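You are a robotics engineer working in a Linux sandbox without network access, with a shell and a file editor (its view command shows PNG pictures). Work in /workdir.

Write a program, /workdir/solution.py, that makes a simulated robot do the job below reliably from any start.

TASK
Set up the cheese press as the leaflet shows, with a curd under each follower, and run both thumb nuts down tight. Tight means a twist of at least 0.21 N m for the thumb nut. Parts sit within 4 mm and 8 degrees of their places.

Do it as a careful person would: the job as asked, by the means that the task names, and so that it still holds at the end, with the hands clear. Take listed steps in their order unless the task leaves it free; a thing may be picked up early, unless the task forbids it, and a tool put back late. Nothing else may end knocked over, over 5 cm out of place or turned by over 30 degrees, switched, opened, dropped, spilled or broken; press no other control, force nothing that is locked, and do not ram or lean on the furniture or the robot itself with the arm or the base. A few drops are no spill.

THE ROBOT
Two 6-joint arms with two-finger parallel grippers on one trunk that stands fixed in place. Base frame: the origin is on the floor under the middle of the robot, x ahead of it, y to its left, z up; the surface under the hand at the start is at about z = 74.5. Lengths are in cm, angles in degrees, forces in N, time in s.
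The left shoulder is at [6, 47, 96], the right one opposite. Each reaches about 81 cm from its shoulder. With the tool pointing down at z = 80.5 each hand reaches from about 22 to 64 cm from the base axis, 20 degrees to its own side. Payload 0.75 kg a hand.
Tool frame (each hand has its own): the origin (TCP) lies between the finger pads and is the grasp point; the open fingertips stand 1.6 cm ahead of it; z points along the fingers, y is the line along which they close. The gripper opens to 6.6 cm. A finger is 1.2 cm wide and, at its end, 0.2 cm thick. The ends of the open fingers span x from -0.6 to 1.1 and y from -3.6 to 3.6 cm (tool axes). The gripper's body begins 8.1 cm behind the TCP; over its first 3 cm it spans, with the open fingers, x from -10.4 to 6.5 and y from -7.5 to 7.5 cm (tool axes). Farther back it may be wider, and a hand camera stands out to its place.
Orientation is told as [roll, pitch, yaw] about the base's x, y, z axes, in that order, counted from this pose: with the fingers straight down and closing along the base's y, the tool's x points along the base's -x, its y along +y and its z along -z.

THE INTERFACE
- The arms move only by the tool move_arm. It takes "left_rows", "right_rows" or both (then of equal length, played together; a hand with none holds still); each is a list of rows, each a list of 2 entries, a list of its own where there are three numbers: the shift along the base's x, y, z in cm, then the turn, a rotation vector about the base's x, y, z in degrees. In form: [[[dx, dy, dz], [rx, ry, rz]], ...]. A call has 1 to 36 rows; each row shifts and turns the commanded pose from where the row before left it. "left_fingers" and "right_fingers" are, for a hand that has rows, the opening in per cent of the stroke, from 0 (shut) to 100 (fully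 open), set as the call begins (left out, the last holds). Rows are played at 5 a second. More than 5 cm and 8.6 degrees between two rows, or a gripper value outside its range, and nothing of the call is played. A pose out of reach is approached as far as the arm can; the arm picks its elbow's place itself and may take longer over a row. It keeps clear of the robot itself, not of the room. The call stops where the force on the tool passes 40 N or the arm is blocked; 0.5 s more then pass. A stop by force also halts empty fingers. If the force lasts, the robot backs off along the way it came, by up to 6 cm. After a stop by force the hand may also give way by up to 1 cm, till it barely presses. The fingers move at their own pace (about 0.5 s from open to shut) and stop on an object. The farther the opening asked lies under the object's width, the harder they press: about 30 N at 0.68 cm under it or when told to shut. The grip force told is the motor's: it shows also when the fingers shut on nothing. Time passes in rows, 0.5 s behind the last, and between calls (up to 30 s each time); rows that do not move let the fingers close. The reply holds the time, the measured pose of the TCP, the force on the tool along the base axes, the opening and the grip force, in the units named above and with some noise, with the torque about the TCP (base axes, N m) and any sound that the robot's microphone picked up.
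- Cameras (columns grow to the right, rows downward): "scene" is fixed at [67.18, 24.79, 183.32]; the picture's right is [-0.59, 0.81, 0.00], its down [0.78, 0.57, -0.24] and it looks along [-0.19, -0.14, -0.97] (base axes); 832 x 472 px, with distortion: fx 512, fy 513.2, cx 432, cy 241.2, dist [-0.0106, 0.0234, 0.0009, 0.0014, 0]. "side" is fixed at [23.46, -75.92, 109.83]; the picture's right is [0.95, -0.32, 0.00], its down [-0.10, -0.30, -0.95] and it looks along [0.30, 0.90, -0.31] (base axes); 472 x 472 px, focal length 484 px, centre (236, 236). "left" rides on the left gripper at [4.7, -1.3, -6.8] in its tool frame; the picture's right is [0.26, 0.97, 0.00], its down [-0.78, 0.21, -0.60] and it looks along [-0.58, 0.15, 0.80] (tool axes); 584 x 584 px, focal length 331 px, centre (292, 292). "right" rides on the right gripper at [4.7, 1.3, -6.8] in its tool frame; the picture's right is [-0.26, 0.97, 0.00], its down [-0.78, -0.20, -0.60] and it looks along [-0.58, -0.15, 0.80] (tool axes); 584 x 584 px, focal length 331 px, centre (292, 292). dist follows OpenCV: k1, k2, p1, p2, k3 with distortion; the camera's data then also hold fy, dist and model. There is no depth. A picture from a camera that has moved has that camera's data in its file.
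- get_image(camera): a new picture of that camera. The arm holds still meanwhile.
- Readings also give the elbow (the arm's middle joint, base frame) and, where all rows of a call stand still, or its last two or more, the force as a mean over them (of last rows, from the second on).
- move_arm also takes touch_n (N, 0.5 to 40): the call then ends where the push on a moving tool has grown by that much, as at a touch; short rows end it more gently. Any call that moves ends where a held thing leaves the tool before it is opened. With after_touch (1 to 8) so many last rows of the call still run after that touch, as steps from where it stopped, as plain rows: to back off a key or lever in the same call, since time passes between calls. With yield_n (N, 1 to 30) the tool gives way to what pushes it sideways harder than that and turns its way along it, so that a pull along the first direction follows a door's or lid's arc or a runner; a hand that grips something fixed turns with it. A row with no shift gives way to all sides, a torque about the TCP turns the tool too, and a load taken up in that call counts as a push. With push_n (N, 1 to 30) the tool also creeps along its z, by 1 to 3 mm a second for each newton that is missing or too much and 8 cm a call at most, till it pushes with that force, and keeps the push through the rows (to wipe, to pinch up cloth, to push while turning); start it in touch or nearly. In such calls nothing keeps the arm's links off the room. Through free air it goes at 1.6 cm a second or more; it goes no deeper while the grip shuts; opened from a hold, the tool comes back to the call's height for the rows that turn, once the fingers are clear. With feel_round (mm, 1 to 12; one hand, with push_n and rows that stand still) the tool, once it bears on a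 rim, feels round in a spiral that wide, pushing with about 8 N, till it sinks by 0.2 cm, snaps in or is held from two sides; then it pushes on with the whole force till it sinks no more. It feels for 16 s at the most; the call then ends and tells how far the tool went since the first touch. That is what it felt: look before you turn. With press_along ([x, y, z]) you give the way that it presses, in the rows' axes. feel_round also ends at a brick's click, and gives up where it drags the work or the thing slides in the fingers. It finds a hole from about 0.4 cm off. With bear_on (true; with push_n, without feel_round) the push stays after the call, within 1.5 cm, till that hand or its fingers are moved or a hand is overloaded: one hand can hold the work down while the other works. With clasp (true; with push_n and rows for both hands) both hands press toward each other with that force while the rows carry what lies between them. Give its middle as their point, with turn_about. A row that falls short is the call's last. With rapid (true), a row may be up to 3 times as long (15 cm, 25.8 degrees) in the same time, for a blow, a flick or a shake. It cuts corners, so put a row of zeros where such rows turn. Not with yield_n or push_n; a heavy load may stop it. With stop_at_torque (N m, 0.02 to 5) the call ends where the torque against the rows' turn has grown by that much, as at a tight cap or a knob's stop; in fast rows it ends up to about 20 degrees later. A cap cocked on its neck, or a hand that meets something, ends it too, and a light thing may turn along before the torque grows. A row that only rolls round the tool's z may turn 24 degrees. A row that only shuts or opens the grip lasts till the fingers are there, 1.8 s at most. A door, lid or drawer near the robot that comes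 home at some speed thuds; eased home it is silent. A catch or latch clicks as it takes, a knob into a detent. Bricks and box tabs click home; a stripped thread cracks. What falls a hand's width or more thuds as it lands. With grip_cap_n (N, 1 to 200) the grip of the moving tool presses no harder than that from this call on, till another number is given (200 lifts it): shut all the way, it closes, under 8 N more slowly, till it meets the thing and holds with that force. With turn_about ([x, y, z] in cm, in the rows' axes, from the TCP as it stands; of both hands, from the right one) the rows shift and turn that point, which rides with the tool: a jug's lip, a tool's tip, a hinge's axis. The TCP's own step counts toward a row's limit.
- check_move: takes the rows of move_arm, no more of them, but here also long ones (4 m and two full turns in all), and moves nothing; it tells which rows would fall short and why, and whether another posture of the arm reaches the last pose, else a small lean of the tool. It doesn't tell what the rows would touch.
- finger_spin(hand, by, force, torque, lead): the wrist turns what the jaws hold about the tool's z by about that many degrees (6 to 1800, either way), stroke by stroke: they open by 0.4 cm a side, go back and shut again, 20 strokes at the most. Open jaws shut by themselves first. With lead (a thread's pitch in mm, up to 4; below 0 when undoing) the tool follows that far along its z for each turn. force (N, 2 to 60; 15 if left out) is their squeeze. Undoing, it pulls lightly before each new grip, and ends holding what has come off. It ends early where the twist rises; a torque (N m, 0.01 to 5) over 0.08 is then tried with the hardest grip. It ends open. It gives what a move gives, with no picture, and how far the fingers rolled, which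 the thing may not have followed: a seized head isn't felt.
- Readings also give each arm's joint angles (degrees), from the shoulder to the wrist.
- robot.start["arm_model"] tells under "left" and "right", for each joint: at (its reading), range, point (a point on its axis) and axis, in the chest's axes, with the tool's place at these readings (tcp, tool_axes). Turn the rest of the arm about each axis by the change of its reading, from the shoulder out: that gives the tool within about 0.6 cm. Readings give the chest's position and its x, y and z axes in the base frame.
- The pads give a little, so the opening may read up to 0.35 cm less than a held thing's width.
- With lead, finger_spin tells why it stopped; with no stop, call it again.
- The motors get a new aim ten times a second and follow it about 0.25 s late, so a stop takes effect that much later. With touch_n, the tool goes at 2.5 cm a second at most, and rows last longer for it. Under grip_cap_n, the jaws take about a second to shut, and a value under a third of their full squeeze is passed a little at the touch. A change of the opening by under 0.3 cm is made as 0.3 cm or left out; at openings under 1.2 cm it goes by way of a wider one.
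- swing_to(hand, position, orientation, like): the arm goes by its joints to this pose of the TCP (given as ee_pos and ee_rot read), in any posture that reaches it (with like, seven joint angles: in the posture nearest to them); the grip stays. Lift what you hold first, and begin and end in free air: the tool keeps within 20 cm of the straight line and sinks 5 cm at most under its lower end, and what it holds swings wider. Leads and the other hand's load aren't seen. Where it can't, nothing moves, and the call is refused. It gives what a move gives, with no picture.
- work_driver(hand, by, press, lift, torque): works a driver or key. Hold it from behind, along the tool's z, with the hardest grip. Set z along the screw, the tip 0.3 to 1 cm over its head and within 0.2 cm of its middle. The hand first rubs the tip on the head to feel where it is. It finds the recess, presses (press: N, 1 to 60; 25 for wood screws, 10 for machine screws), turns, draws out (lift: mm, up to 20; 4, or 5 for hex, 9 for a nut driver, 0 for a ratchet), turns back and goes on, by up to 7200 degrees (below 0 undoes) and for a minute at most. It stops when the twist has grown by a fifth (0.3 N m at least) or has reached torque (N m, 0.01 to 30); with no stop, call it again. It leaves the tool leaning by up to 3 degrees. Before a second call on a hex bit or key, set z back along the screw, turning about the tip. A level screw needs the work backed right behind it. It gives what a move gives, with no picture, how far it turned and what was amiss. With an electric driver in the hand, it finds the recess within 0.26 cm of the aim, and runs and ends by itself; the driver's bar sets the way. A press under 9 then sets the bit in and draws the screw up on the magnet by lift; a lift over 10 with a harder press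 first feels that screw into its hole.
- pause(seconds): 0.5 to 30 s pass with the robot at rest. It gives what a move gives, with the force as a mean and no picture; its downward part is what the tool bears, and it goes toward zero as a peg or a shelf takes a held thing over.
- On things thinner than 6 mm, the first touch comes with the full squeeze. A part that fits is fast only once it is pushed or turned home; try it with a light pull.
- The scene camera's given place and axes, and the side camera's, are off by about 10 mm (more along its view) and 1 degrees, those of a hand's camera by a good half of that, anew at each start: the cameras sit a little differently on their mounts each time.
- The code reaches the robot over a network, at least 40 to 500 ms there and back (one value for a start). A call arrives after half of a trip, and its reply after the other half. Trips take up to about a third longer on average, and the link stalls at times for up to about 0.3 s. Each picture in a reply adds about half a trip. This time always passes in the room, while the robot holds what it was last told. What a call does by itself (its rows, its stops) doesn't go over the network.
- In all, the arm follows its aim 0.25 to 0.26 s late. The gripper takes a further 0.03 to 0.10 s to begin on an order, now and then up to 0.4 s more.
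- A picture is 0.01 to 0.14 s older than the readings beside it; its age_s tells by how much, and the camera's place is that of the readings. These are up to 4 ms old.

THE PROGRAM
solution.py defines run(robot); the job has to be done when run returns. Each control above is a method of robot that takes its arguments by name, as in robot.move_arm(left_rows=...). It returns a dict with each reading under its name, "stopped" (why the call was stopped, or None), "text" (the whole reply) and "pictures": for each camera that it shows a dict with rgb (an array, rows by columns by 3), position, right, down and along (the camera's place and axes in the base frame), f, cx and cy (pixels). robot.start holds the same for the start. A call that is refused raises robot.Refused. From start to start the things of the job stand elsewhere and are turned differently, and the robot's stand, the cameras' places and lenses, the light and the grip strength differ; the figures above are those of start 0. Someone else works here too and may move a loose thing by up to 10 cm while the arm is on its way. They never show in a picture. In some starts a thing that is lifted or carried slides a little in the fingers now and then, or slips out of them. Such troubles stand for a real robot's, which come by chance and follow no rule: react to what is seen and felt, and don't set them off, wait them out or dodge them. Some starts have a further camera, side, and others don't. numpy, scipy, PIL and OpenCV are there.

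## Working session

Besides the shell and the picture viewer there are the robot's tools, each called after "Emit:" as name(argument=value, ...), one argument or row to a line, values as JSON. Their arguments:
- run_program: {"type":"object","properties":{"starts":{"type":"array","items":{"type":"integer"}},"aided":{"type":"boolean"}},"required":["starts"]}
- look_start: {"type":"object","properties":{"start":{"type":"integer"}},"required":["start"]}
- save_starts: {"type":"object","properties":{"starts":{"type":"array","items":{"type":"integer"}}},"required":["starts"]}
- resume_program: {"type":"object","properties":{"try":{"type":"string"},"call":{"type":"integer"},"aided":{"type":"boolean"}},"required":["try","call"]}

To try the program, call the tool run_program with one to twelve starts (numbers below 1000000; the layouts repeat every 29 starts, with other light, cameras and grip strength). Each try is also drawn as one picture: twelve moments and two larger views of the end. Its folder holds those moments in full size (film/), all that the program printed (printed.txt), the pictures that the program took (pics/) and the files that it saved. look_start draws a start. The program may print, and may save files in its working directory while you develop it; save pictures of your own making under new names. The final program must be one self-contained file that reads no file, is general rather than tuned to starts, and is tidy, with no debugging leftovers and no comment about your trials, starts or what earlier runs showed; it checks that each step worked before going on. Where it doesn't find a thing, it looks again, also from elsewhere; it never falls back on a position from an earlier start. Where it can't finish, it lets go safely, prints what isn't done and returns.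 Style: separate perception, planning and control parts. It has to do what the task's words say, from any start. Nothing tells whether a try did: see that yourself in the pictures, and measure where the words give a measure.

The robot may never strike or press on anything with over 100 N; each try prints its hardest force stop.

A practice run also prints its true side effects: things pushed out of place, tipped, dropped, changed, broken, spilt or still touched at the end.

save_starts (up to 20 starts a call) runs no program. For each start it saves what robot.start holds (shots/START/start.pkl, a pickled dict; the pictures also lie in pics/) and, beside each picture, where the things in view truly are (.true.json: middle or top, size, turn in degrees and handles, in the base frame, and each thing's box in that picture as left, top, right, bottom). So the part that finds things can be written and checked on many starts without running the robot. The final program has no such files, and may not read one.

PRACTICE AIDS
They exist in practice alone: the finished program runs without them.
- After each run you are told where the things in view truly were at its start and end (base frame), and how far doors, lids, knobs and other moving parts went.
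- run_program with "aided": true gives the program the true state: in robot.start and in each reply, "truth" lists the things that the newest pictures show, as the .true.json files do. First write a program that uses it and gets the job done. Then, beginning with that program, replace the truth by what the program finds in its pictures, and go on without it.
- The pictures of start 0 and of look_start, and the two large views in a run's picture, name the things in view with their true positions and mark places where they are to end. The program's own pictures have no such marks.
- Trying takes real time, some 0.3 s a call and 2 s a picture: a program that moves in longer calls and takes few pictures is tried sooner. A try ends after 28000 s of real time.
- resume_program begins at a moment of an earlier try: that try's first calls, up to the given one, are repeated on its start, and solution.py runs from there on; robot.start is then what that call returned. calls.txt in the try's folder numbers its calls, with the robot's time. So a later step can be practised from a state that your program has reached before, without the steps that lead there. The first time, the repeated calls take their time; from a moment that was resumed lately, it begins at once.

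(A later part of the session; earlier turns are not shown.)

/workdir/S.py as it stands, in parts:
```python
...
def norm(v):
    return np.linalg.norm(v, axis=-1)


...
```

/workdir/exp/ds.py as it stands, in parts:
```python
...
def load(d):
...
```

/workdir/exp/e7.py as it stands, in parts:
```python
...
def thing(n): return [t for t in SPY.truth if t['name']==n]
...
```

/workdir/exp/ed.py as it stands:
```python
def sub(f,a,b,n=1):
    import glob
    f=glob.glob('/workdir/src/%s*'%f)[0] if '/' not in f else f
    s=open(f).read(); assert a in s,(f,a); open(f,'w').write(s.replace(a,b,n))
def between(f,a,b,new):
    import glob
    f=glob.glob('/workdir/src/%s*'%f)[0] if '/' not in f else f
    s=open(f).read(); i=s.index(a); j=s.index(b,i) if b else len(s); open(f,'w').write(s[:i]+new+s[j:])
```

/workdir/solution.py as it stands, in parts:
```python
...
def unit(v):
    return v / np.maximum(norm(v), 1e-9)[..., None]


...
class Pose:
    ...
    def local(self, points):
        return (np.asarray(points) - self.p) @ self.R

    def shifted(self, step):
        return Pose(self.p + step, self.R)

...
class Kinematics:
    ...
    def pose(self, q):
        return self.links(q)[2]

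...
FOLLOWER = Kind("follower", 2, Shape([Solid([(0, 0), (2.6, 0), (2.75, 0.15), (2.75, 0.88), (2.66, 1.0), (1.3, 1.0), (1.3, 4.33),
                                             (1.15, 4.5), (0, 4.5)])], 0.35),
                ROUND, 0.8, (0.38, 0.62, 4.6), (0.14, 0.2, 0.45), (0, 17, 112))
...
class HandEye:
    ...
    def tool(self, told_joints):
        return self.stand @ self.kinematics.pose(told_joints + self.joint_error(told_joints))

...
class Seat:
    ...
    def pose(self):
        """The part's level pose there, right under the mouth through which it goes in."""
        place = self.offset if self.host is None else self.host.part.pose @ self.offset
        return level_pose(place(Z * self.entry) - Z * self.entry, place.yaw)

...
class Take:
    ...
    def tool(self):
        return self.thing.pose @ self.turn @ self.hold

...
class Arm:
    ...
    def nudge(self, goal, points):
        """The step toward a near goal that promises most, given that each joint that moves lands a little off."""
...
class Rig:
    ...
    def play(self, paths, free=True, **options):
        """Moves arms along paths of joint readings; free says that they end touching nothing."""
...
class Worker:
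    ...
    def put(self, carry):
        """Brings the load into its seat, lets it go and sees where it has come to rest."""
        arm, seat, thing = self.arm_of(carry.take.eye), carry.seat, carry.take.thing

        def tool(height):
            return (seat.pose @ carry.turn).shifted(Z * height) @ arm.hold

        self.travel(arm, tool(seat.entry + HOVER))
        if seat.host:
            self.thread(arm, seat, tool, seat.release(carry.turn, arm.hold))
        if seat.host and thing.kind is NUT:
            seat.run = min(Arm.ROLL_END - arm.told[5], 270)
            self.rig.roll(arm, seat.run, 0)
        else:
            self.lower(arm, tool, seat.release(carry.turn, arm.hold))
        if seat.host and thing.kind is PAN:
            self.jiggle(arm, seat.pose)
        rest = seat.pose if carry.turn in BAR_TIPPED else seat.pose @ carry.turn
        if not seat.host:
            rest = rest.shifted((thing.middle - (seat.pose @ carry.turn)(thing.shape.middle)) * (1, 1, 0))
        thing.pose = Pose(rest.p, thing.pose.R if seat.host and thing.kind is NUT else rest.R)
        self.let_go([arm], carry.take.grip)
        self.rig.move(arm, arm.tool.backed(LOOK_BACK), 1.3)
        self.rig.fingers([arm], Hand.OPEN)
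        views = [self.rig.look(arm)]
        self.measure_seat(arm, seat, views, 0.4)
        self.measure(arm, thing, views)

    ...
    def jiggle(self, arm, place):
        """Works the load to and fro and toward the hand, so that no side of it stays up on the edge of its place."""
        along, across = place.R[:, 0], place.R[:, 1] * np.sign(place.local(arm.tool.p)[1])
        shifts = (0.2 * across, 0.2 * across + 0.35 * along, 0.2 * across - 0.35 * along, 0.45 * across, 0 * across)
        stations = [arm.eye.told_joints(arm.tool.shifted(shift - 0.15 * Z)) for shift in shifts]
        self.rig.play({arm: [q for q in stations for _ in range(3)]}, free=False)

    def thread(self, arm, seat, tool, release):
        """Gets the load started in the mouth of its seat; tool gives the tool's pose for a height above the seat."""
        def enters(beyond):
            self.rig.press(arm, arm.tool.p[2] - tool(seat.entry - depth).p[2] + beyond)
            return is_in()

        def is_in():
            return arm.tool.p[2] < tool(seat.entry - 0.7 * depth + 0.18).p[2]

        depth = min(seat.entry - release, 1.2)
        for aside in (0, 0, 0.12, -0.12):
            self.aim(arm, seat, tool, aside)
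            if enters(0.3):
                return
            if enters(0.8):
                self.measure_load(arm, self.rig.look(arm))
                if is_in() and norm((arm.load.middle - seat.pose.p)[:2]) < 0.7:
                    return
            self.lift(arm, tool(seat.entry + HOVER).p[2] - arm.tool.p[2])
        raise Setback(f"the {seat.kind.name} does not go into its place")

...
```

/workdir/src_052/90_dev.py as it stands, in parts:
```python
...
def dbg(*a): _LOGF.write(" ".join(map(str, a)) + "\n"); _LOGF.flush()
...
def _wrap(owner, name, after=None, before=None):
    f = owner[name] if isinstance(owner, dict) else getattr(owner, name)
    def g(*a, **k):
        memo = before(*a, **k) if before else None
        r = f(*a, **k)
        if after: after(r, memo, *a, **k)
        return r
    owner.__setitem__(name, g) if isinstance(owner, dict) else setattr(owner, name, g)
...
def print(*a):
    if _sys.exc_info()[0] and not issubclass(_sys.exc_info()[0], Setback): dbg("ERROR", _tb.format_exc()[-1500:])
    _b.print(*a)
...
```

```bash
cd /workdir; cat > exp/ends.py <<'E'
import pickle,glob,sys,numpy as np
np.set_printoptions(precision=1,suppress=True,linewidth=200)
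rows=[]
for d in sorted(sum([glob.glob('runs/%s_*/log.pkl'%r) for r in sys.argv[1:]],[])):
    start,log=pickle.load(open(d,'rb'))
    tr=[o['truth'] for n,k,o in log if o.get('truth')]
    if not tr: continue
    last={}
    for t in tr[-6:]:
        by={}
        for th in t: by.setdefault(th['name'],[]).append(th)
        for n,v in by.items():
            if len(v)>=len(last.get(n,[])): last[n]=v
    need={'cheese press base':1,'whey pan':1,'cheese mold':2,'cheese curd':2,'follower':2,'thumb nut':2}
    if any(len(last.get(n,[]))<c for n,c in need.items()): print(d,'incomplete',{n:len(last.get(n,[])) for n in need}); continue
    C=lambda n:np.array([t['centre'][:2] for t in last[n]])
    nuts=C('thumb nut'); b=(C('cheese press base')[0]*2+nuts.sum(0))/4
    if abs(np.linalg.norm(nuts[0]-nuts[1])-19.4)>.4: continue
    u=nuts[0]-nuts[1]; u/=np.linalg.norm(u); u*=np.sign(u[1]); v=np.array([u[1],-u[0]])
    L=lambda n:np.array(sorted([((p-b)@u,(p-b)@v) for p in C(n)]))*10
    ring=np.array([(-36.9,0),(36.9,0)])
    pan=L('whey pan')[0]; mo=L('cheese mold')-ring; cu=L('cheese curd')-ring; fo=L('follower')-ring
    if np.abs(cu).max()>10: continue
    rows.append((pan,mo,cu,fo))
    print(d[5:17],'pan',pan,'mold',mo.ravel(),'curd-mold',(cu-mo).ravel(),'|curd|',np.linalg.norm(cu,axis=1),'|foll|',np.linalg.norm(fo,axis=1))
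pan,mo,cu,fo=map(np.array,zip(*rows))
for n,a in (('pan',pan),('mold',mo),('mold-pan',mo-pan[:,None]),('curd-mold',cu-mo),('foll-mold',fo-mo),('curd',cu),('foll',fo)):
    r=np.linalg.norm(a,axis=-1).ravel()
    print(n,'mean',a.mean(0).ravel(),'std',a.std(0).ravel(),'r pct',np.percentile(r,[10,50,90,97,100]),'n',len(r))
E
python exp/ends.py 033 035 036 041 047 051
```

```text
033_start0/l pan [ 0.  -0.7] mold [-1.1 -1.1 -0.9 -0.5] curd-mold [ 0.   0.   2.  -0.9] |curd| [1.6 1.8] |foll| [1.6 1.9]
033_start15/ pan [-1.1 -0.6] mold [-1.5 -1.2 -1.8 -0.9] curd-mold [-0.2 -2.  -1.   0.1] |curd| [3.6 2.9] |foll| [1.9 2.2]
033_start16/ pan [-1.  -0.3] mold [-1.1  1.2 -0.9 -0.7] curd-mold [ 0. -1. -1. -1.] |curd| [1.1 2.5] |foll| [2.1 2.5]
033_start2/l pan [ 0.6 -0.4] mold [-0.2 -0.6  0.1 -0.5] curd-mold [-1.4 -0.3  0.2  2.2] |curd| [1.8 1.7] |foll| [1.  0.9]
033_start22/ pan [ 0.2 -0.8] mold [ 0.1 -1.  -0.6 -0.4] curd-mold [ 0.  0. -1. -1.] |curd| [1.  2.2] |foll| [1.4 0.8]
033_start23/ pan [ 0.8 -0.2] mold [ 0.5 -0.4 -0.  -0. ] curd-mold [-2.  -0.2  2.   0.2] |curd| [1.6 2. ] |foll| [1.6 1. ]
033_start26/ pan [ 0.  -0.2] mold [-0.4 -0.8 -0.5  0.2] curd-mold [ 0.3 -2.   0.8  1.1] |curd| [2.8 1.4] |foll| [2.3 0.6]
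033_start5/l pan [-0.8 -0.9] mold [-1.2 -1.1 -0.6 -1.7] curd-mold [-1.   0.1 -0.8  2.1] |curd| [2.4 1.5] |foll| [1.1 2.3]
033_start8/l pan [ 0.7 -1.1] mold [-0.6 -0.9 -0.2 -2. ] curd-mold [1.1 0.9 0.1 1. ] |curd| [0.5 1. ] |foll| [2. 3.]
033_start9/l pan [-0. -0.] mold [-1.1  0.2 -0.9 -0.3] curd-mold [-2. -1. -2. -1.] |curd| [3.2 3.1] |foll| [3.1 1.9]
035_start30/ pan [ 0. -1.] mold [-0.1 -1.4  0.1 -1.6] curd-mold [ 1.  1. -2. -0.] |curd| [1.  2.5] |foll| [2.6 1.6]
035_start32/ pan [ 1.  -0.1] mold [ 1.8 -0.1  0.2 -0.1] curd-mold [-2.   0.2 -2.   0.2] |curd| [0.2 1.8] |foll| [1.3 0.8]
035_start33/ pan [ 0.4 -1. ] mold [ 0.  -1.2 -0.3 -0.9] curd-mold [-0.8 -2.1 -0.2  2. ] |curd| [3.4 1.2] |foll| [1.2 1.6]
035_start46/ pan [ 0.9 -0.9] mold [ 0.3 -0.6  0.   0.2] curd-mold [ 1.4 -1.4 -1.4  1.4] |curd| [2.6 2.1] |foll| [0.4 1.1]
035_start47/ pan [ 0.2 -0.3] mold [ 0.1 -0.2 -0.7 -1.3] curd-mold [ 2.  -0.1  1.1  0.9] |curd| [2.1 0.5] |foll| [1.1 1.5]
035_start48/ pan [-0.5 -1.1] mold [-0.8 -1.4 -1.6 -1.4] curd-mold [-1.7 -1.4 -1.4  1.7] |curd| [3.8 3. ] |foll| [2.7 2.1]
035_start49/ pan [ 0.6 -0.5] mold [-0.2 -0.8 -0.3 -1.8] curd-mold [0.  0.  1.3 0.6] |curd| [0.8 1.6] |foll| [0.8 2.2]
035_start50/ pan [ 0.7 -0.1] mold [-0.7 -0.4  0.1 -0.6] curd-mold [-0.2 -2.  -3.1 -0.6] |curd| [2.5 3.3] |foll| [0.6 1.6]
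035_start53/ pan [ 0.1 -1. ] mold [-0.5 -0.8 -0.3 -1.1] curd-mold [ 0.8 -1.2 -0.5 -3. ] |curd| [2.  4.1] |foll| [1.1 1.6]
035_start54/ pan [0. 0.] mold [ 0.8 -0.8  0.2 -0.3] curd-mold [ 0.1  2.  -1.1 -0.9] |curd| [1.5 1.5] |foll| [0.7 1.3]
035_start56/ pan [-0.  -1.1] mold [ 0.1 -0.9 -0.2 -1.3] curd-mold [ 1.4 -1.5  0.6 -2.2] |curd| [2.7 3.4] |foll| [1.8 1.3]
035_start57/ pan [-0.3  0.9] mold [-0.1  0.2 -1.2  0.4] curd-mold [ 0.6  1.3 -1.3  0.6] |curd| [1.6 2.7] |foll| [1.2 0.2]
041_start105 pan [-0. -1.] mold [-0.1 -0.9  0.1 -1.1] curd-mold [-1.   1.  -1.1 -2. ] |curd| [1.1 3.3] |foll| [0.9 2.3]
041_start106 pan [ 0.5 -1.1] mold [ 0.7 -0.7 -0.6 -1.1] curd-mold [ 0.5  0.9 -1.4 -0.4] |curd| [1.2 2.4] |foll| [0.3 1.5]
041_start107 pan [-0.1 -0.2] mold [ 0.1 -0.1 -0.3 -0.3] curd-mold [-0.5  1.3 -0.4 -0.9] |curd| [1.3 1.5] |foll| [0.2 1. ]
041_start108 pan [ 1.1 -1.1] mold [ 0.8 -0.9  0.5 -1.2] curd-mold [ 1.  -0.1 -1.9  1.2] |curd| [2.1 1.4] |foll| [1.2 1.3]
041_start109 pan [-0.8 -0.1] mold [-1.4  0.3 -1.2 -0.3] curd-mold [ 0.8 -1.2 -1.3 -1.8] |curd| [1.  3.3] |foll| [2.6 1.2]
041_start110 pan [0.7 0.1] mold [ 0.6 -1.   0.1 -1. ] curd-mold [-0.9 -1.1 -1.  -0.1] |curd| [2.1 1.4] |foll| [1.8 1. ]
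041_start111 pan [ 1.  -0.2] mold [-0.1 -1.2  0.1 -1.3] curd-mold [ 1. -1.  0. -1.] |curd| [2.4 2.3] |foll| [1.2 1.7]
041_start112 pan [ 0.2 -0. ] mold [ 0.5 -0.3  1.  -0. ] curd-mold [ 2.  -0.4  1.8 -1.4] |curd| [2.5 3.1] |foll| [0.5 2. ]
041_start113 pan [ 0.3 -1. ] mold [-0.9 -1.5 -0.4 -0.6] curd-mold [-1.9 -1.2  0.9  1.1] |curd| [3.9 0.7] |foll| [1.7 1.6]
041_start114 pan [-0.1 -1. ] mold [-0.3 -1.3 -0.9 -1.6] curd-mold [-1.   0.1  1.  -0.1] |curd| [1.8 1.7] |foll| [1.8 1.8]
041_start115 pan [0. 0.] mold [1.1 0.1 1.2 0.1] curd-mold [-0.4 -0.9  1.8 -0.8] |curd| [1.1 3.1] |foll| [2.  1.2]
041_start142 pan [0. 0.] mold [ 0.8 -1.5 -0.6 -0.5] curd-mold [ 1.1 -0.9 -1.1  0.9] |curd| [3.  1.7] |foll| [1.7 0.7]
047_start116 pan [ 1.  -0.7] mold [-0.1 -1.1  0.2 -1.4] curd-mold [-1.  -1.  -0.9 -2. ] |curd| [2.4 3.5] |foll| [1.1 1.4]
047_start117 pan [ 1.  -0.7] mold [-0.1 -0.7  1.2 -1.8] curd-mold [-0.9 -2.  -1.  -0. ] |curd| [2.9 1.8] |foll| [1.9 3. ]
047_start118 pan [ 0.5 -1.4] mold [-0.5 -1.   0.4 -1.6] curd-mold [ 2.  -0.4 -2.   0.4] |curd| [2.  1.9] |foll| [2.2 2.4]
047_start119 pan [-0. -1.] mold [-1.1 -1.2 -0.9 -0.7] curd-mold [-0. -1.  1. -0.] |curd| [2.5 0.8] |foll| [1.7 0.8]
047_start120 pan [ 1.1 -0.9] mold [ 0.8 -1.1  0.5 -1.7] curd-mold [-2.  -0.2  0.9  1.1] |curd| [1.8 1.6] |foll| [1.4 2.2]
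047_start121 pan [ 0.7 -0.8] mold [ 0.6 -1.1 -0.2 -1.5] curd-mold [-1.1 -2.  -2.   1.1] |curd| [3.1 2.2] |foll| [1.2 1.5]
047_start122 pan [-0.1 -1. ] mold [-1.4 -0.2 -0.8 -1.5] curd-mold [ 0.9 -1.1  0.   0. ] |curd| [1.5 1.7] |foll| [1.4 2.3]
047_start123 pan [-0.1 -0.2] mold [ 0.1  0.3 -0.3 -0.8] curd-mold [-1.9  0.6 -1.6  1.6] |curd| [2. 2.] |foll| [0.4 1. ]
047_start124 pan [ 1. -1.] mold [ 0.8 -1.5  1.1 -1.6] curd-mold [ 2.  -1.1  1.  -1. ] |curd| [3.8 3.3] |foll| [1.9 1.5]
047_start125 pan [-0.   0.2] mold [-1.1 -0.9 -0.9 -0.6] curd-mold [1. 0. 2. 0.] |curd| [0.9 1.2] |foll| [2.2 1.1]
047_start127 pan [-0.9 -0.9] mold [-1.3 -0.9 -1.4 -0.7] curd-mold [-1.3 -1.8 -0.3 -2. ] |curd| [3.8 3.2] |foll| [1.6 1. ]
047_start128 pan [-0.  -0.2] mold [-1.1 -0.3 -0.9 -1.2] curd-mold [ 0.   0.  -2.   1.1] |curd| [1.2 2.9] |foll| [2.5 1.5]
051_start171 pan [ 1.1 -0.9] mold [-0.1 -1.7  1.3 -1.3] curd-mold [-0.9 -1.1 -1.1  0.9] |curd| [2.9 0.4] |foll| [1.7 2.6]
pan mean [ 0.2 -0.6] std [0.6 0.5] r pct [0.2 1.  1.3 1.4 1.6] n 47
mold mean [-0.2 -0.7 -0.3 -0.9] std [0.8 0.6 0.7 0.6] r pct [0.5 1.2 1.8 2.  2.1] n 94
mold-pan mean [-0.4 -0.2 -0.5 -0.3] std [0.6 0.5 0.5 0.5] r pct [0.3 0.8 1.4 1.5 1.7] n 94
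curd-mold mean [-0.1 -0.5 -0.4 -0. ] std [1.2 1.  1.3 1.2] r pct [1.  1.4 2.2 2.2 3.2] n 94
foll-mold mean [-0.1 -0.  -0.  -0.1] std [0.8 0.6 0.7 0.5] r pct [0.  1.  1.4 1.4 2. ] n 94
curd mean [-0.3 -1.3 -0.7 -0.9] std [1.4 1.2 1.5 1.3] r pct [1.  2.  3.3 3.8 4.1] n 94
foll mean [-0.3 -0.8 -0.3 -1. ] std [1.2 0.8 1.  0.8] r pct [0.8 1.5 2.4 2.7 3.1] n 94
```

```bash
cd /workdir; cat > exp/ends2.py <<'E'
import pickle,glob,sys,numpy as np
np.set_printoptions(precision=2,suppress=True,linewidth=200)
stage={}
for d in sorted(sum([glob.glob('runs/%s_*/log.pkl'%r) for r in sys.argv[1:]],[])):
    start,log=pickle.load(open(d,'rb'))
    seen={}
    for n,k,o in log:
        t=o.get('truth')
        if not t or n!='get_image': continue
        by={}
        for th in t: by.setdefault(th['name'],[]).append(th)
        if 'cheese press base' not in by or 'whey pan' not in by: continue
        B=by['cheese press base'][0]; b=np.array(B['centre'][:2]); u=np.array([np.cos(np.radians(B['yaw'])),np.sin(np.radians(B['yaw']))]); u*=np.sign(u[1]); v=np.array([u[1],-u[0]])
        L=lambda th:np.array([(th['centre'][:2]-b)@u,(th['centre'][:2]-b)@v])*10
        at=lambda name,z:[th for th in by.get(name,[]) if abs(th['centre'][2]-z)<.15 and np.linalg.norm(L(th))<45]
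        if not at('whey pan',77.8): continue
        mo,cu,fo,bar=at('cheese mold',80.4),at('cheese curd',79.8),at('follower',84.0),at('press bar',87.1)
        s=len(mo)+len(cu)+len(fo)+len(bar)
        seen[s]=(L(by['whey pan'][0]),[L(m)-(36.9*np.sign(L(m)[0]),0) for m in mo],[L(m)-(36.9*np.sign(L(m)[0]),0) for m in cu])
    for s,x in seen.items(): stage.setdefault(s,[]).append(x)
for s in sorted(stage):
    p=np.array([x[0] for x in stage[s]]); m=np.array(sum([x[1] for x in stage[s]],[])).reshape(-1,2); c=np.array(sum([x[2] for x in stage[s]],[])).reshape(-1,2)
    print(s,len(p),'pan',p.mean(0),p.std(0),*(['mold',m.mean(0),m.std(0)] if len(m) else []),*(['curd',c.mean(0),c.std(0)] if len(c) else []))
E
python exp/ends2.py 033 035 036 041 047 051; sed -n '/def settle/,/^    def [a-z]*(self, [a-z]*, by/p' src/50_control.py | head -90
```

```text
0 46 pan [-0.01 -0.08] [0.7  0.68]
1 48 pan [ 0.28 -0.18] [0.73 0.66] mold [ 0.6  -0.55] [0.98 0.99]
2 48 pan [ 0.62 -0.41] [0.5  0.64] mold [ 1.01 -0.56] [0.65 0.88] curd [-1.79  1.16] [0. 0.]
3 46 pan [ 0.61 -0.4 ] [0.46 0.64] mold [ 0.73 -0.5 ] [0.7  0.88] curd [ 0.29 -1.2 ] [1.47 1.61]
4 46 pan [ 0.62 -0.4 ] [0.46 0.63] mold [ 0.37 -0.55] [0.59 0.93] curd [ 0.09 -0.96] [1.55 1.62]
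5 47 pan [ 0.28 -0.49] [0.59 0.59] mold [-0.26 -0.72] [0.7  0.79] curd [-0.54 -1.07] [1.47 1.57]
6 47 pan [ 0.11 -0.47] [0.6 0.6] mold [-0.58 -0.83] [0.76 0.66] curd [-0.85 -1.16] [1.35 1.38]
7 47 pan [ 0.22 -0.55] [0.64 0.54] mold [-0.23 -0.8 ] [0.77 0.73] curd [-0.49 -1.07] [1.48 1.35]
    def settle(self, arm, goal, points, tolerance):
        """Nudges an arm until points of its tool are where they would be at the goal."""
        for leniency in np.linspace(1, 1.6, 12):
            step = arm.nudge(goal, points)
            if norm(arm.miss(arm.told, goal, points)[:-3]) < leniency * tolerance or not step.any():
                break
            self.play({arm: [arm.told + step]})

    def press(self, arm, fall):
        """Lowers an arm by its shoulder alone, so that no other joint leaves its place."""
        rate = arm.tool.p[2] - arm.eye.tool(arm.told + Arm.SHOULDER).p[2]
        self.play({arm: [arm.told + share * fall / rate * Arm.SHOULDER for share in (0.25, 0.5, 0.75, 1)]}, free=False)

    def fingers(self, arms, opening, force=200):
        """Sets the opening of the hands; 0 shuts them with that force."""
        arguments = {arm.hand + "_rows": [self.STILL] for arm in arms}
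        arguments.update({arm.hand + "_fingers": float(min(100 * opening / Hand.OPEN, 100)) for arm in arms})
        self.call("move_arm", **arguments, grip_cap_n=force)

    def look(self, arm):
        view = View(self.robot.get_image(camera=arm.hand)["pictures"][arm.hand], arm.eye, arm.opening)
        arm.stand_at(view.joints)
        return view
```

```bash
cd /workdir; awk '/PUT follower/{c++} c==1{print} /PUT off/{if(c==1)exit}' runs/047_start124/dev.txt | cut -c1-190; echo; awk '/PUT mold/{c++} c==2{print} /PUT off/{if(c==2)exit}' runs/047_start124/dev.txt | cut -c1-190; sed -n '/^class Arm/,/^class Rig/p' src/50_control.py; sed -n '/    def play/,/    def settle/p' src/50_control.py
```

```text
[303 625s] PUT follower lean 15 roll -1 p [0.12 0.02 3.67] to [29.01  5.85 81.68]  cost 0.4
    fit#94 follower  n1 sup 0.65 k0/2 moved [ 0. -0. -0.] turned [ 0.1 -0.1  0. ] tilt 0.6 at [29.08  5.76 88.41]
    fit#95 base      n1 sup 0.68 k0/2 moved [ 0.02  0.03 -0.02] turned [-0.  -0.  -0.2] tilt 0.0 at [28.99  2.04 83.02]
    fit#96 mold      n1 sup 0.72 k0/1 moved [ 0.   -0.01 -0.02] turned [0. 0. 0.] tilt 0.2 at [29.04  5.88 80.18]
    fit#97 follower  n1 sup 0.55 k3/14 moved [-0.01 -0.    0.  ] turned [-0.  0. -0.] tilt 0.1 at [29.06  5.95 86.26]
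    fit#98 base      n2 sup 0.62 k0/2 moved [ 0.    0.01 -0.01] turned [ 0.  0. -0.] tilt 0.0 at [29.    2.05 83.01]
    fit#99 mold      n2 sup 0.73 k0/1 moved [ 0.01 -0.   -0.01] turned [-0.  -0.1  0. ] tilt 0.1 at [29.05  5.88 80.16]
    settle right: 1 calls, miss 0.09 -> 0.05 off [ 0.01  0.05 -0.01] rot [0.2 0.1 0.2]
    play [311 644s] right rows 4 free False at [29.03  5.81 85.43] off [-0.02  0.03  0.1 ] F [0.3, -1.3, -0.5]
    fit#100 base      n1 sup 0.65 k0/2 moved [0.02 0.04 0.  ] turned [0. 0. 0.] tilt 0.0 at [29.01  2.09 83.01]
    fit#101 mold      n1 sup 0.65 k0/1 moved [-0.09 -0.09  0.02] turned [ 0.7 -0.5 -0. ] tilt 0.8 at [28.97  5.83 80.18]
    fit#102 follower  n1 sup 0.78 k0/2 moved [-0.1  -0.16 -0.01] turned [-0.1  0.3 -0. ] tilt 0.3 at [28.96  5.73 83.86]
    PUT off [ 0.07  0.01 -0.03] tilt 0.3

[206 449s] PUT mold lean 0 roll 0 p [0.38 2.94 5.88] to [29.05 -1.84 77.06]  cost 0.2
    fit#58 mold      n1 sup 0.61 k0/2 moved [ 0.    0.06 -0.09] turned [1.4 0.5 0. ] tilt 1.6 at [28.7  -1.82 83.96]
    fit#59 base      n1 sup 0.73 k0/2 moved [ 0.   -0.07 -0.05] turned [ 0.   0.  -0.3] tilt 0.2 at [29.05  1.77 82.99]
    fit#60 mold      n1 sup 0.59 k0/2 moved [-0.01 -0.   -0.02] turned [0.3 0.1 0. ] tilt 0.4 at [29.02 -2.   81.78]
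    fit#61 base      n2 sup 0.71 k0/2 moved [-0.01  0.    0.01] turned [-0.   0.  -0.1] tilt 0.2 at [29.04  1.77 83.  ]
    settle left: 8 calls, miss 0.12 -> 0.04 off [-0.03  0.05 -0.08] rot [ 0.4  0.1 -0.6]
    play [221 478s] left rows 4 free False at [31.94 -1.44 83.24] off [ 0.13 -0.14  0.52] F [0.4, -0.9, 2.5]
    fit#62 base      n1 sup 0.70 k0/2 moved [-0.01 -0.02 -0.04] turned [ 0.  -0.   0.2] tilt 0.2 at [29.03  1.75 82.97]
    fit#63 mold      n1 sup 0.68 k0/2 moved [-0.11  0.06  0.1 ] turned [ 0.4  0.2 -0. ] tilt 0.5 at [28.91 -1.84 80.11]
    PUT off [-0.11 -0.13  0.13] tilt 0.5
class Arm:
    """One arm: what it reads, where it truly is, and the commands that its friction asks for."""

    FRICTION = np.array([(0.17, 0.25, 0.0, 0.2, 0.1, 0.2), (-0.12, -0.7, -0.6, -0.15, -0.15, -0.1)])
    FRICTION_BY_LOAD = np.array([(0, -0.55, 0, 0, 0, 0), (0, -1.85, 0, 0, 0, 0)])
    SHOULDER, ROLL_END = np.eye(6)[1], 160

    def __init__(self, hand, start):
        self.hand = hand
        self.kinematics = Kinematics((6, 47 if hand == "left" else -47, 96))
        self.load = self.hold = None
        self.read(start)
        self.command = self.kinematics.pose(self.told)
        self.eye = HandEye(self.kinematics, self.command.inverse() @ told_camera(start["pictures"][hand]))
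        self.friction = self.FRICTION.copy()

    def read(self, reply):
        R = Rotation.from_euler("xyz", reply[self.hand + "_ee_rot"], degrees=True).as_matrix()
        self.opening = reply[self.hand + "_width"]
        self.stand_at(self.kinematics.joints(Pose(reply[self.hand + "_ee_pos"], R @ Hand.DOWN)))

    def stand_at(self, told):
        self.told = told
        if self.load:
            self.load.pose = self.tool @ self.hold.inverse()

    @property
    def tool(self):
        return self.eye.tool(self.told)

    def leads(self, q):
        """How far the command must be from each joint at q to turn it up, and to turn it down."""
        return self.friction + self.FRICTION_BY_LOAD * Kinematics.leverage(q)

    def resting_leads(self, q):
        """The leads between which the joints stay at q."""
        up, down = self.leads(q)
        return (up + down) / 2 + np.outer(ENDS, np.abs(up - down) / 8)

    def commands(self, path):
        """Commands for a path of joint readings, in which each joint that moves is led by its friction.

        Returns the poses, the joint angles of the last one, and a pose in which the arm then rests.
        """
        lead = np.clip(self.kinematics.joints(self.command) - self.told, *self.resting_leads(self.told))
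        poses = []
        for before, q in zip([self.told] + path, path):
            lead = np.select((q - before > 0.01, q - before < -0.01), self.leads(q), lead)
            poses.append(self.kinematics.pose(q + lead))
        return poses, q + lead, self.kinematics.pose(q + np.clip(lead, *self.resting_leads(q)))

    def rows(self, poses):
        rows = []
        for pose in poses:
            shift, turn = pose.p - self.command.p, rotation_vector(pose.R @ self.command.R.T)
            parts = int(max(norm(shift) / 4.9, norm(turn) / 8.4)) + 1
            rows += [[(shift / parts).tolist(), (turn / parts).tolist()]] * parts
            self.command = pose
        return rows

    def learn_friction(self, before, way, aim):
        """Takes the lag that a free move has left behind its aim as the lead of the next."""
        ways = np.outer((1, -1), way)
        errors, moved = aim - self.told - self.leads(self.told), (self.told - before) * np.sign(way) > 0.1
        self.friction += np.where(ways > 0.01, 0.5, 0.3) * np.sum(errors * (moved & (ways > 0.01)), axis=0)
        self.friction += errors * (~moved & (ways > 0.08) & (errors * way > 0))

    def line(self, goal, step=2.5):
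        """Joint readings along a straight way that starts and ends gently."""
        return [self.eye.told_joints(self.tool.toward(goal, share)) for share in eased(span(self.tool, goal) / step)]

    def through(self, stations, step):
        """Joint readings along a route, slowing down at each of its stations."""
        return [a + share * (b - a) for a, b in zip(stations, stations[1:])
                for share in eased(max(span(self.eye.tool(a), self.eye.tool(b)), np.abs(b - a).max() / 2.2) / step)]

    def miss(self, q, goal, points):
        """How far points of the tool and its attitude are off at q. Up and down count less."""
        tool = self.eye.tool(q)
        sinking = unit(self.eye.tool(q + self.SHOULDER)(points) - tool(points))
        off = tool(points) - goal(points)
        off -= 0.7 * sinking * np.sum(off * sinking, axis=1, keepdims=True)
        return np.r_[off.ravel() / len(points) ** 0.5, 0.025 * rotation_vector(tool.R @ goal.R.T)]

    def nudge(self, goal, points):
        """The step toward a near goal that promises most, given that each joint that moves lands a little off."""
        now = self.miss(self.told, goal, points)
        slopes = np.array([(self.miss(self.told + 0.1 * e, goal, points) - now) / 0.1 for e in np.eye(6)]).T
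        options = []
        for chosen in itertools.product((0, 1), repeat=6):
            J = slopes * chosen
            step = -np.linalg.solve(J.T @ J + 1e-4 * np.eye(6), J.T @ now)
            options.append((np.sum((now + J @ step) ** 2) + np.sum((0.11 * J) ** 2) + 2e-4 * sum(chosen), step))
        return min(options, key=lambda option: option[0])[1]


def eased(length):
    """Shares of a way, length steps long at full speed, that starts and ends gently."""
    shares = np.linspace(0, 1, int(1.25 * length) + 3)[1:]
    return 0.5 * shares + 0.5 * shares ** 2 * (3 - 2 * shares)


class Rig:
    def play(self, paths, free=True, **options):
        """Moves arms along paths of joint readings; free says that they end touching nothing."""
        before, aims, rows = {arm: arm.told for arm in paths}, {}, {}
        if any(flips([arm.told, *path]) for arm, path in paths.items()):
            raise Setback("a wrist would have to swing round")
        for arm, path in paths.items():
            poses, aims[arm], resting = arm.commands(path)
            rows[arm] = arm.rows(poses + poses[-1:] * 2 + [resting])
        length = max(len(own) for own in rows.values())
        for first in range(0, length, 36):
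            part = {arm.hand + "_rows": (own + [self.STILL] * (length - len(own)))[first:first + 36] for arm, own in rows.items()}
            reply = self.call("move_arm", **part, **options)
            if reply["stopped"] or any("out of reach" in name for name in reply):
                self.anchor(*paths)
                raise Setback(f"a move was {reply['stopped'] or 'out of reach'}")
        for arm, path in paths.items() if free else ():
            if np.abs(path[-1] - arm.told).max() > 6:
                self.anchor(arm)
                raise Setback(f"the {arm.hand} arm has not got where it was sent")
            last_leg = path[-1] - ([before[arm]] + path)[max(0, len(path) - 4)]
            arm.learn_friction(before[arm], np.where(last_leg * (path[-1] - before[arm]) > 0, last_leg, 0), aims[arm])

    def anchor(self, *arms):
        """Names the commanded pose outright, as rows only tell its changes and a stop loses track of it."""
        for arm in arms:
            arm.command = arm.kinematics.pose(arm.told + arm.leads(arm.told).mean(0))
            angles = Rotation.from_matrix(arm.command.R @ Hand.DOWN).as_euler("xyz", degrees=True)
            try:
                self.call("swing_to", hand=arm.hand, position=arm.command.p.tolist(), orientation=angles.tolist(),
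                          like=self.reply[arm.hand + "_joint angles"])
            except self.robot.Refused:
                arm.command = arm.kinematics.pose(arm.told)

    def roll(self, arm, by, opening, force=200, pace=23.5, **options):
        """Sets the fingers, then turns the hand about its axis, by pace in a row. Returns the twist against the turn."""
        count, axis = int(abs(by) / pace) + 1, arm.command.axis
        rows = [self.STILL] + [[[0, 0, 0], (axis * by / count).tolist()]] * count
        arm.command = arm.command.turned(axis * by)
        self.call("move_arm", **{arm.hand + "_rows": rows, arm.hand + "_fingers": 100 * opening / Hand.OPEN}, grip_cap_n=force, **options)
        return -np.sign(by) * (axis @ self.reply[arm.hand + "_moment"])

    def move(self, arm, goal, step=2.0, **options):
        self.play({arm: arm.line(goal, step)}, **options)

    def settle(self, arm, goal, points, tolerance):
```

```bash
cd /workdir; export OMP_NUM_THREADS=1; cp solution.py solution_052.py
PYTHONPATH=exp python - <<'E'
from ed import *
sub('60','''            self.jiggle(arm, seat.pose)
''','''            self.jiggle(arm, seat.pose)
        if seat.host and thing.kind is FOLLOWER:
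            self.centre(arm, seat.host.pose)
''')
sub('60','''    def thread(self, arm, seat, tool, release):''','''    def centre(self, arm, place):
        """Shifts a follower, and with it the mold round it, to the middle of the play that the mold has in its place."""
        foot = arm.hold.local(np.zeros((1, 3)))
        for _ in range(4):
            shift = (place.p - arm.load.pose.p) * (1, 1, 0)
            if 0.06 < norm(shift) < 0.5:
                goal = arm.tool.shifted(shift + 0.04 * unit(shift))
                self.rig.play({arm: [arm.told + arm.nudge(goal, foot)]}, free=False)

    def thread(self, arm, seat, tool, release):''')
E
cat build.sh; cat > exp/upto_bar.py <<'E'

_wrap(Worker, "centre", lambda r, m, w, arm, place: dbg("    CENTRE", m, "->", (arm.load.pose.p - place.p)[:2]), lambda w, arm, place: (arm.load.pose.p - place.p)[:2])
E
sed -n 1,5p exp/upto_bar.py
```

```text
#!/bin/bash
# ./build.sh            -> final file
# ./build.sh dev        -> final + harness
# ./build.sh exp/x.py   -> library parts + experiment + harness
cd /workdir
LIB=$(ls src/[0-5]*.py)
if [ -z "$1" ]; then cat $LIB src/[6-8]*.py > solution.py
elif [ "$1" = dev ]; then cat $LIB src/[6-8]*.py src/90_dev.py > solution.py
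else cat $LIB $(ls src/[6-8]*.py 2>/dev/null) "$1" src/90_dev.py > solution.py; fi
cat $LIB $(ls src/[6-8]*.py 2>/dev/null) > S.py
python -m py_compile solution.py && wc -l solution.py

_wrap(Worker, "centre", lambda r, m, w, arm, place: dbg("    CENTRE", m, "->", (arm.load.pose.p - place.p)[:2]), lambda w, arm, place: (arm.load.pose.p - place.p)[:2])
```

```bash
cd /workdir; cat exp/upto_bar.py >> src/90_dev.py; rm exp/upto_bar.py; ./build.sh dev; ls -d runs/047_* | tr '\n' ' '; df -h /workdir | tail -1
```

```text
2499 solution.py
runs/047_start116 runs/047_start117 runs/047_start118 runs/047_start119 runs/047_start120 runs/047_start121 runs/047_start122 runs/047_start123 runs/047_start124 runs/047_start125 runs/047_start127 runs/047_start128 /dev/vda        252G   18G   65G  22% /
```

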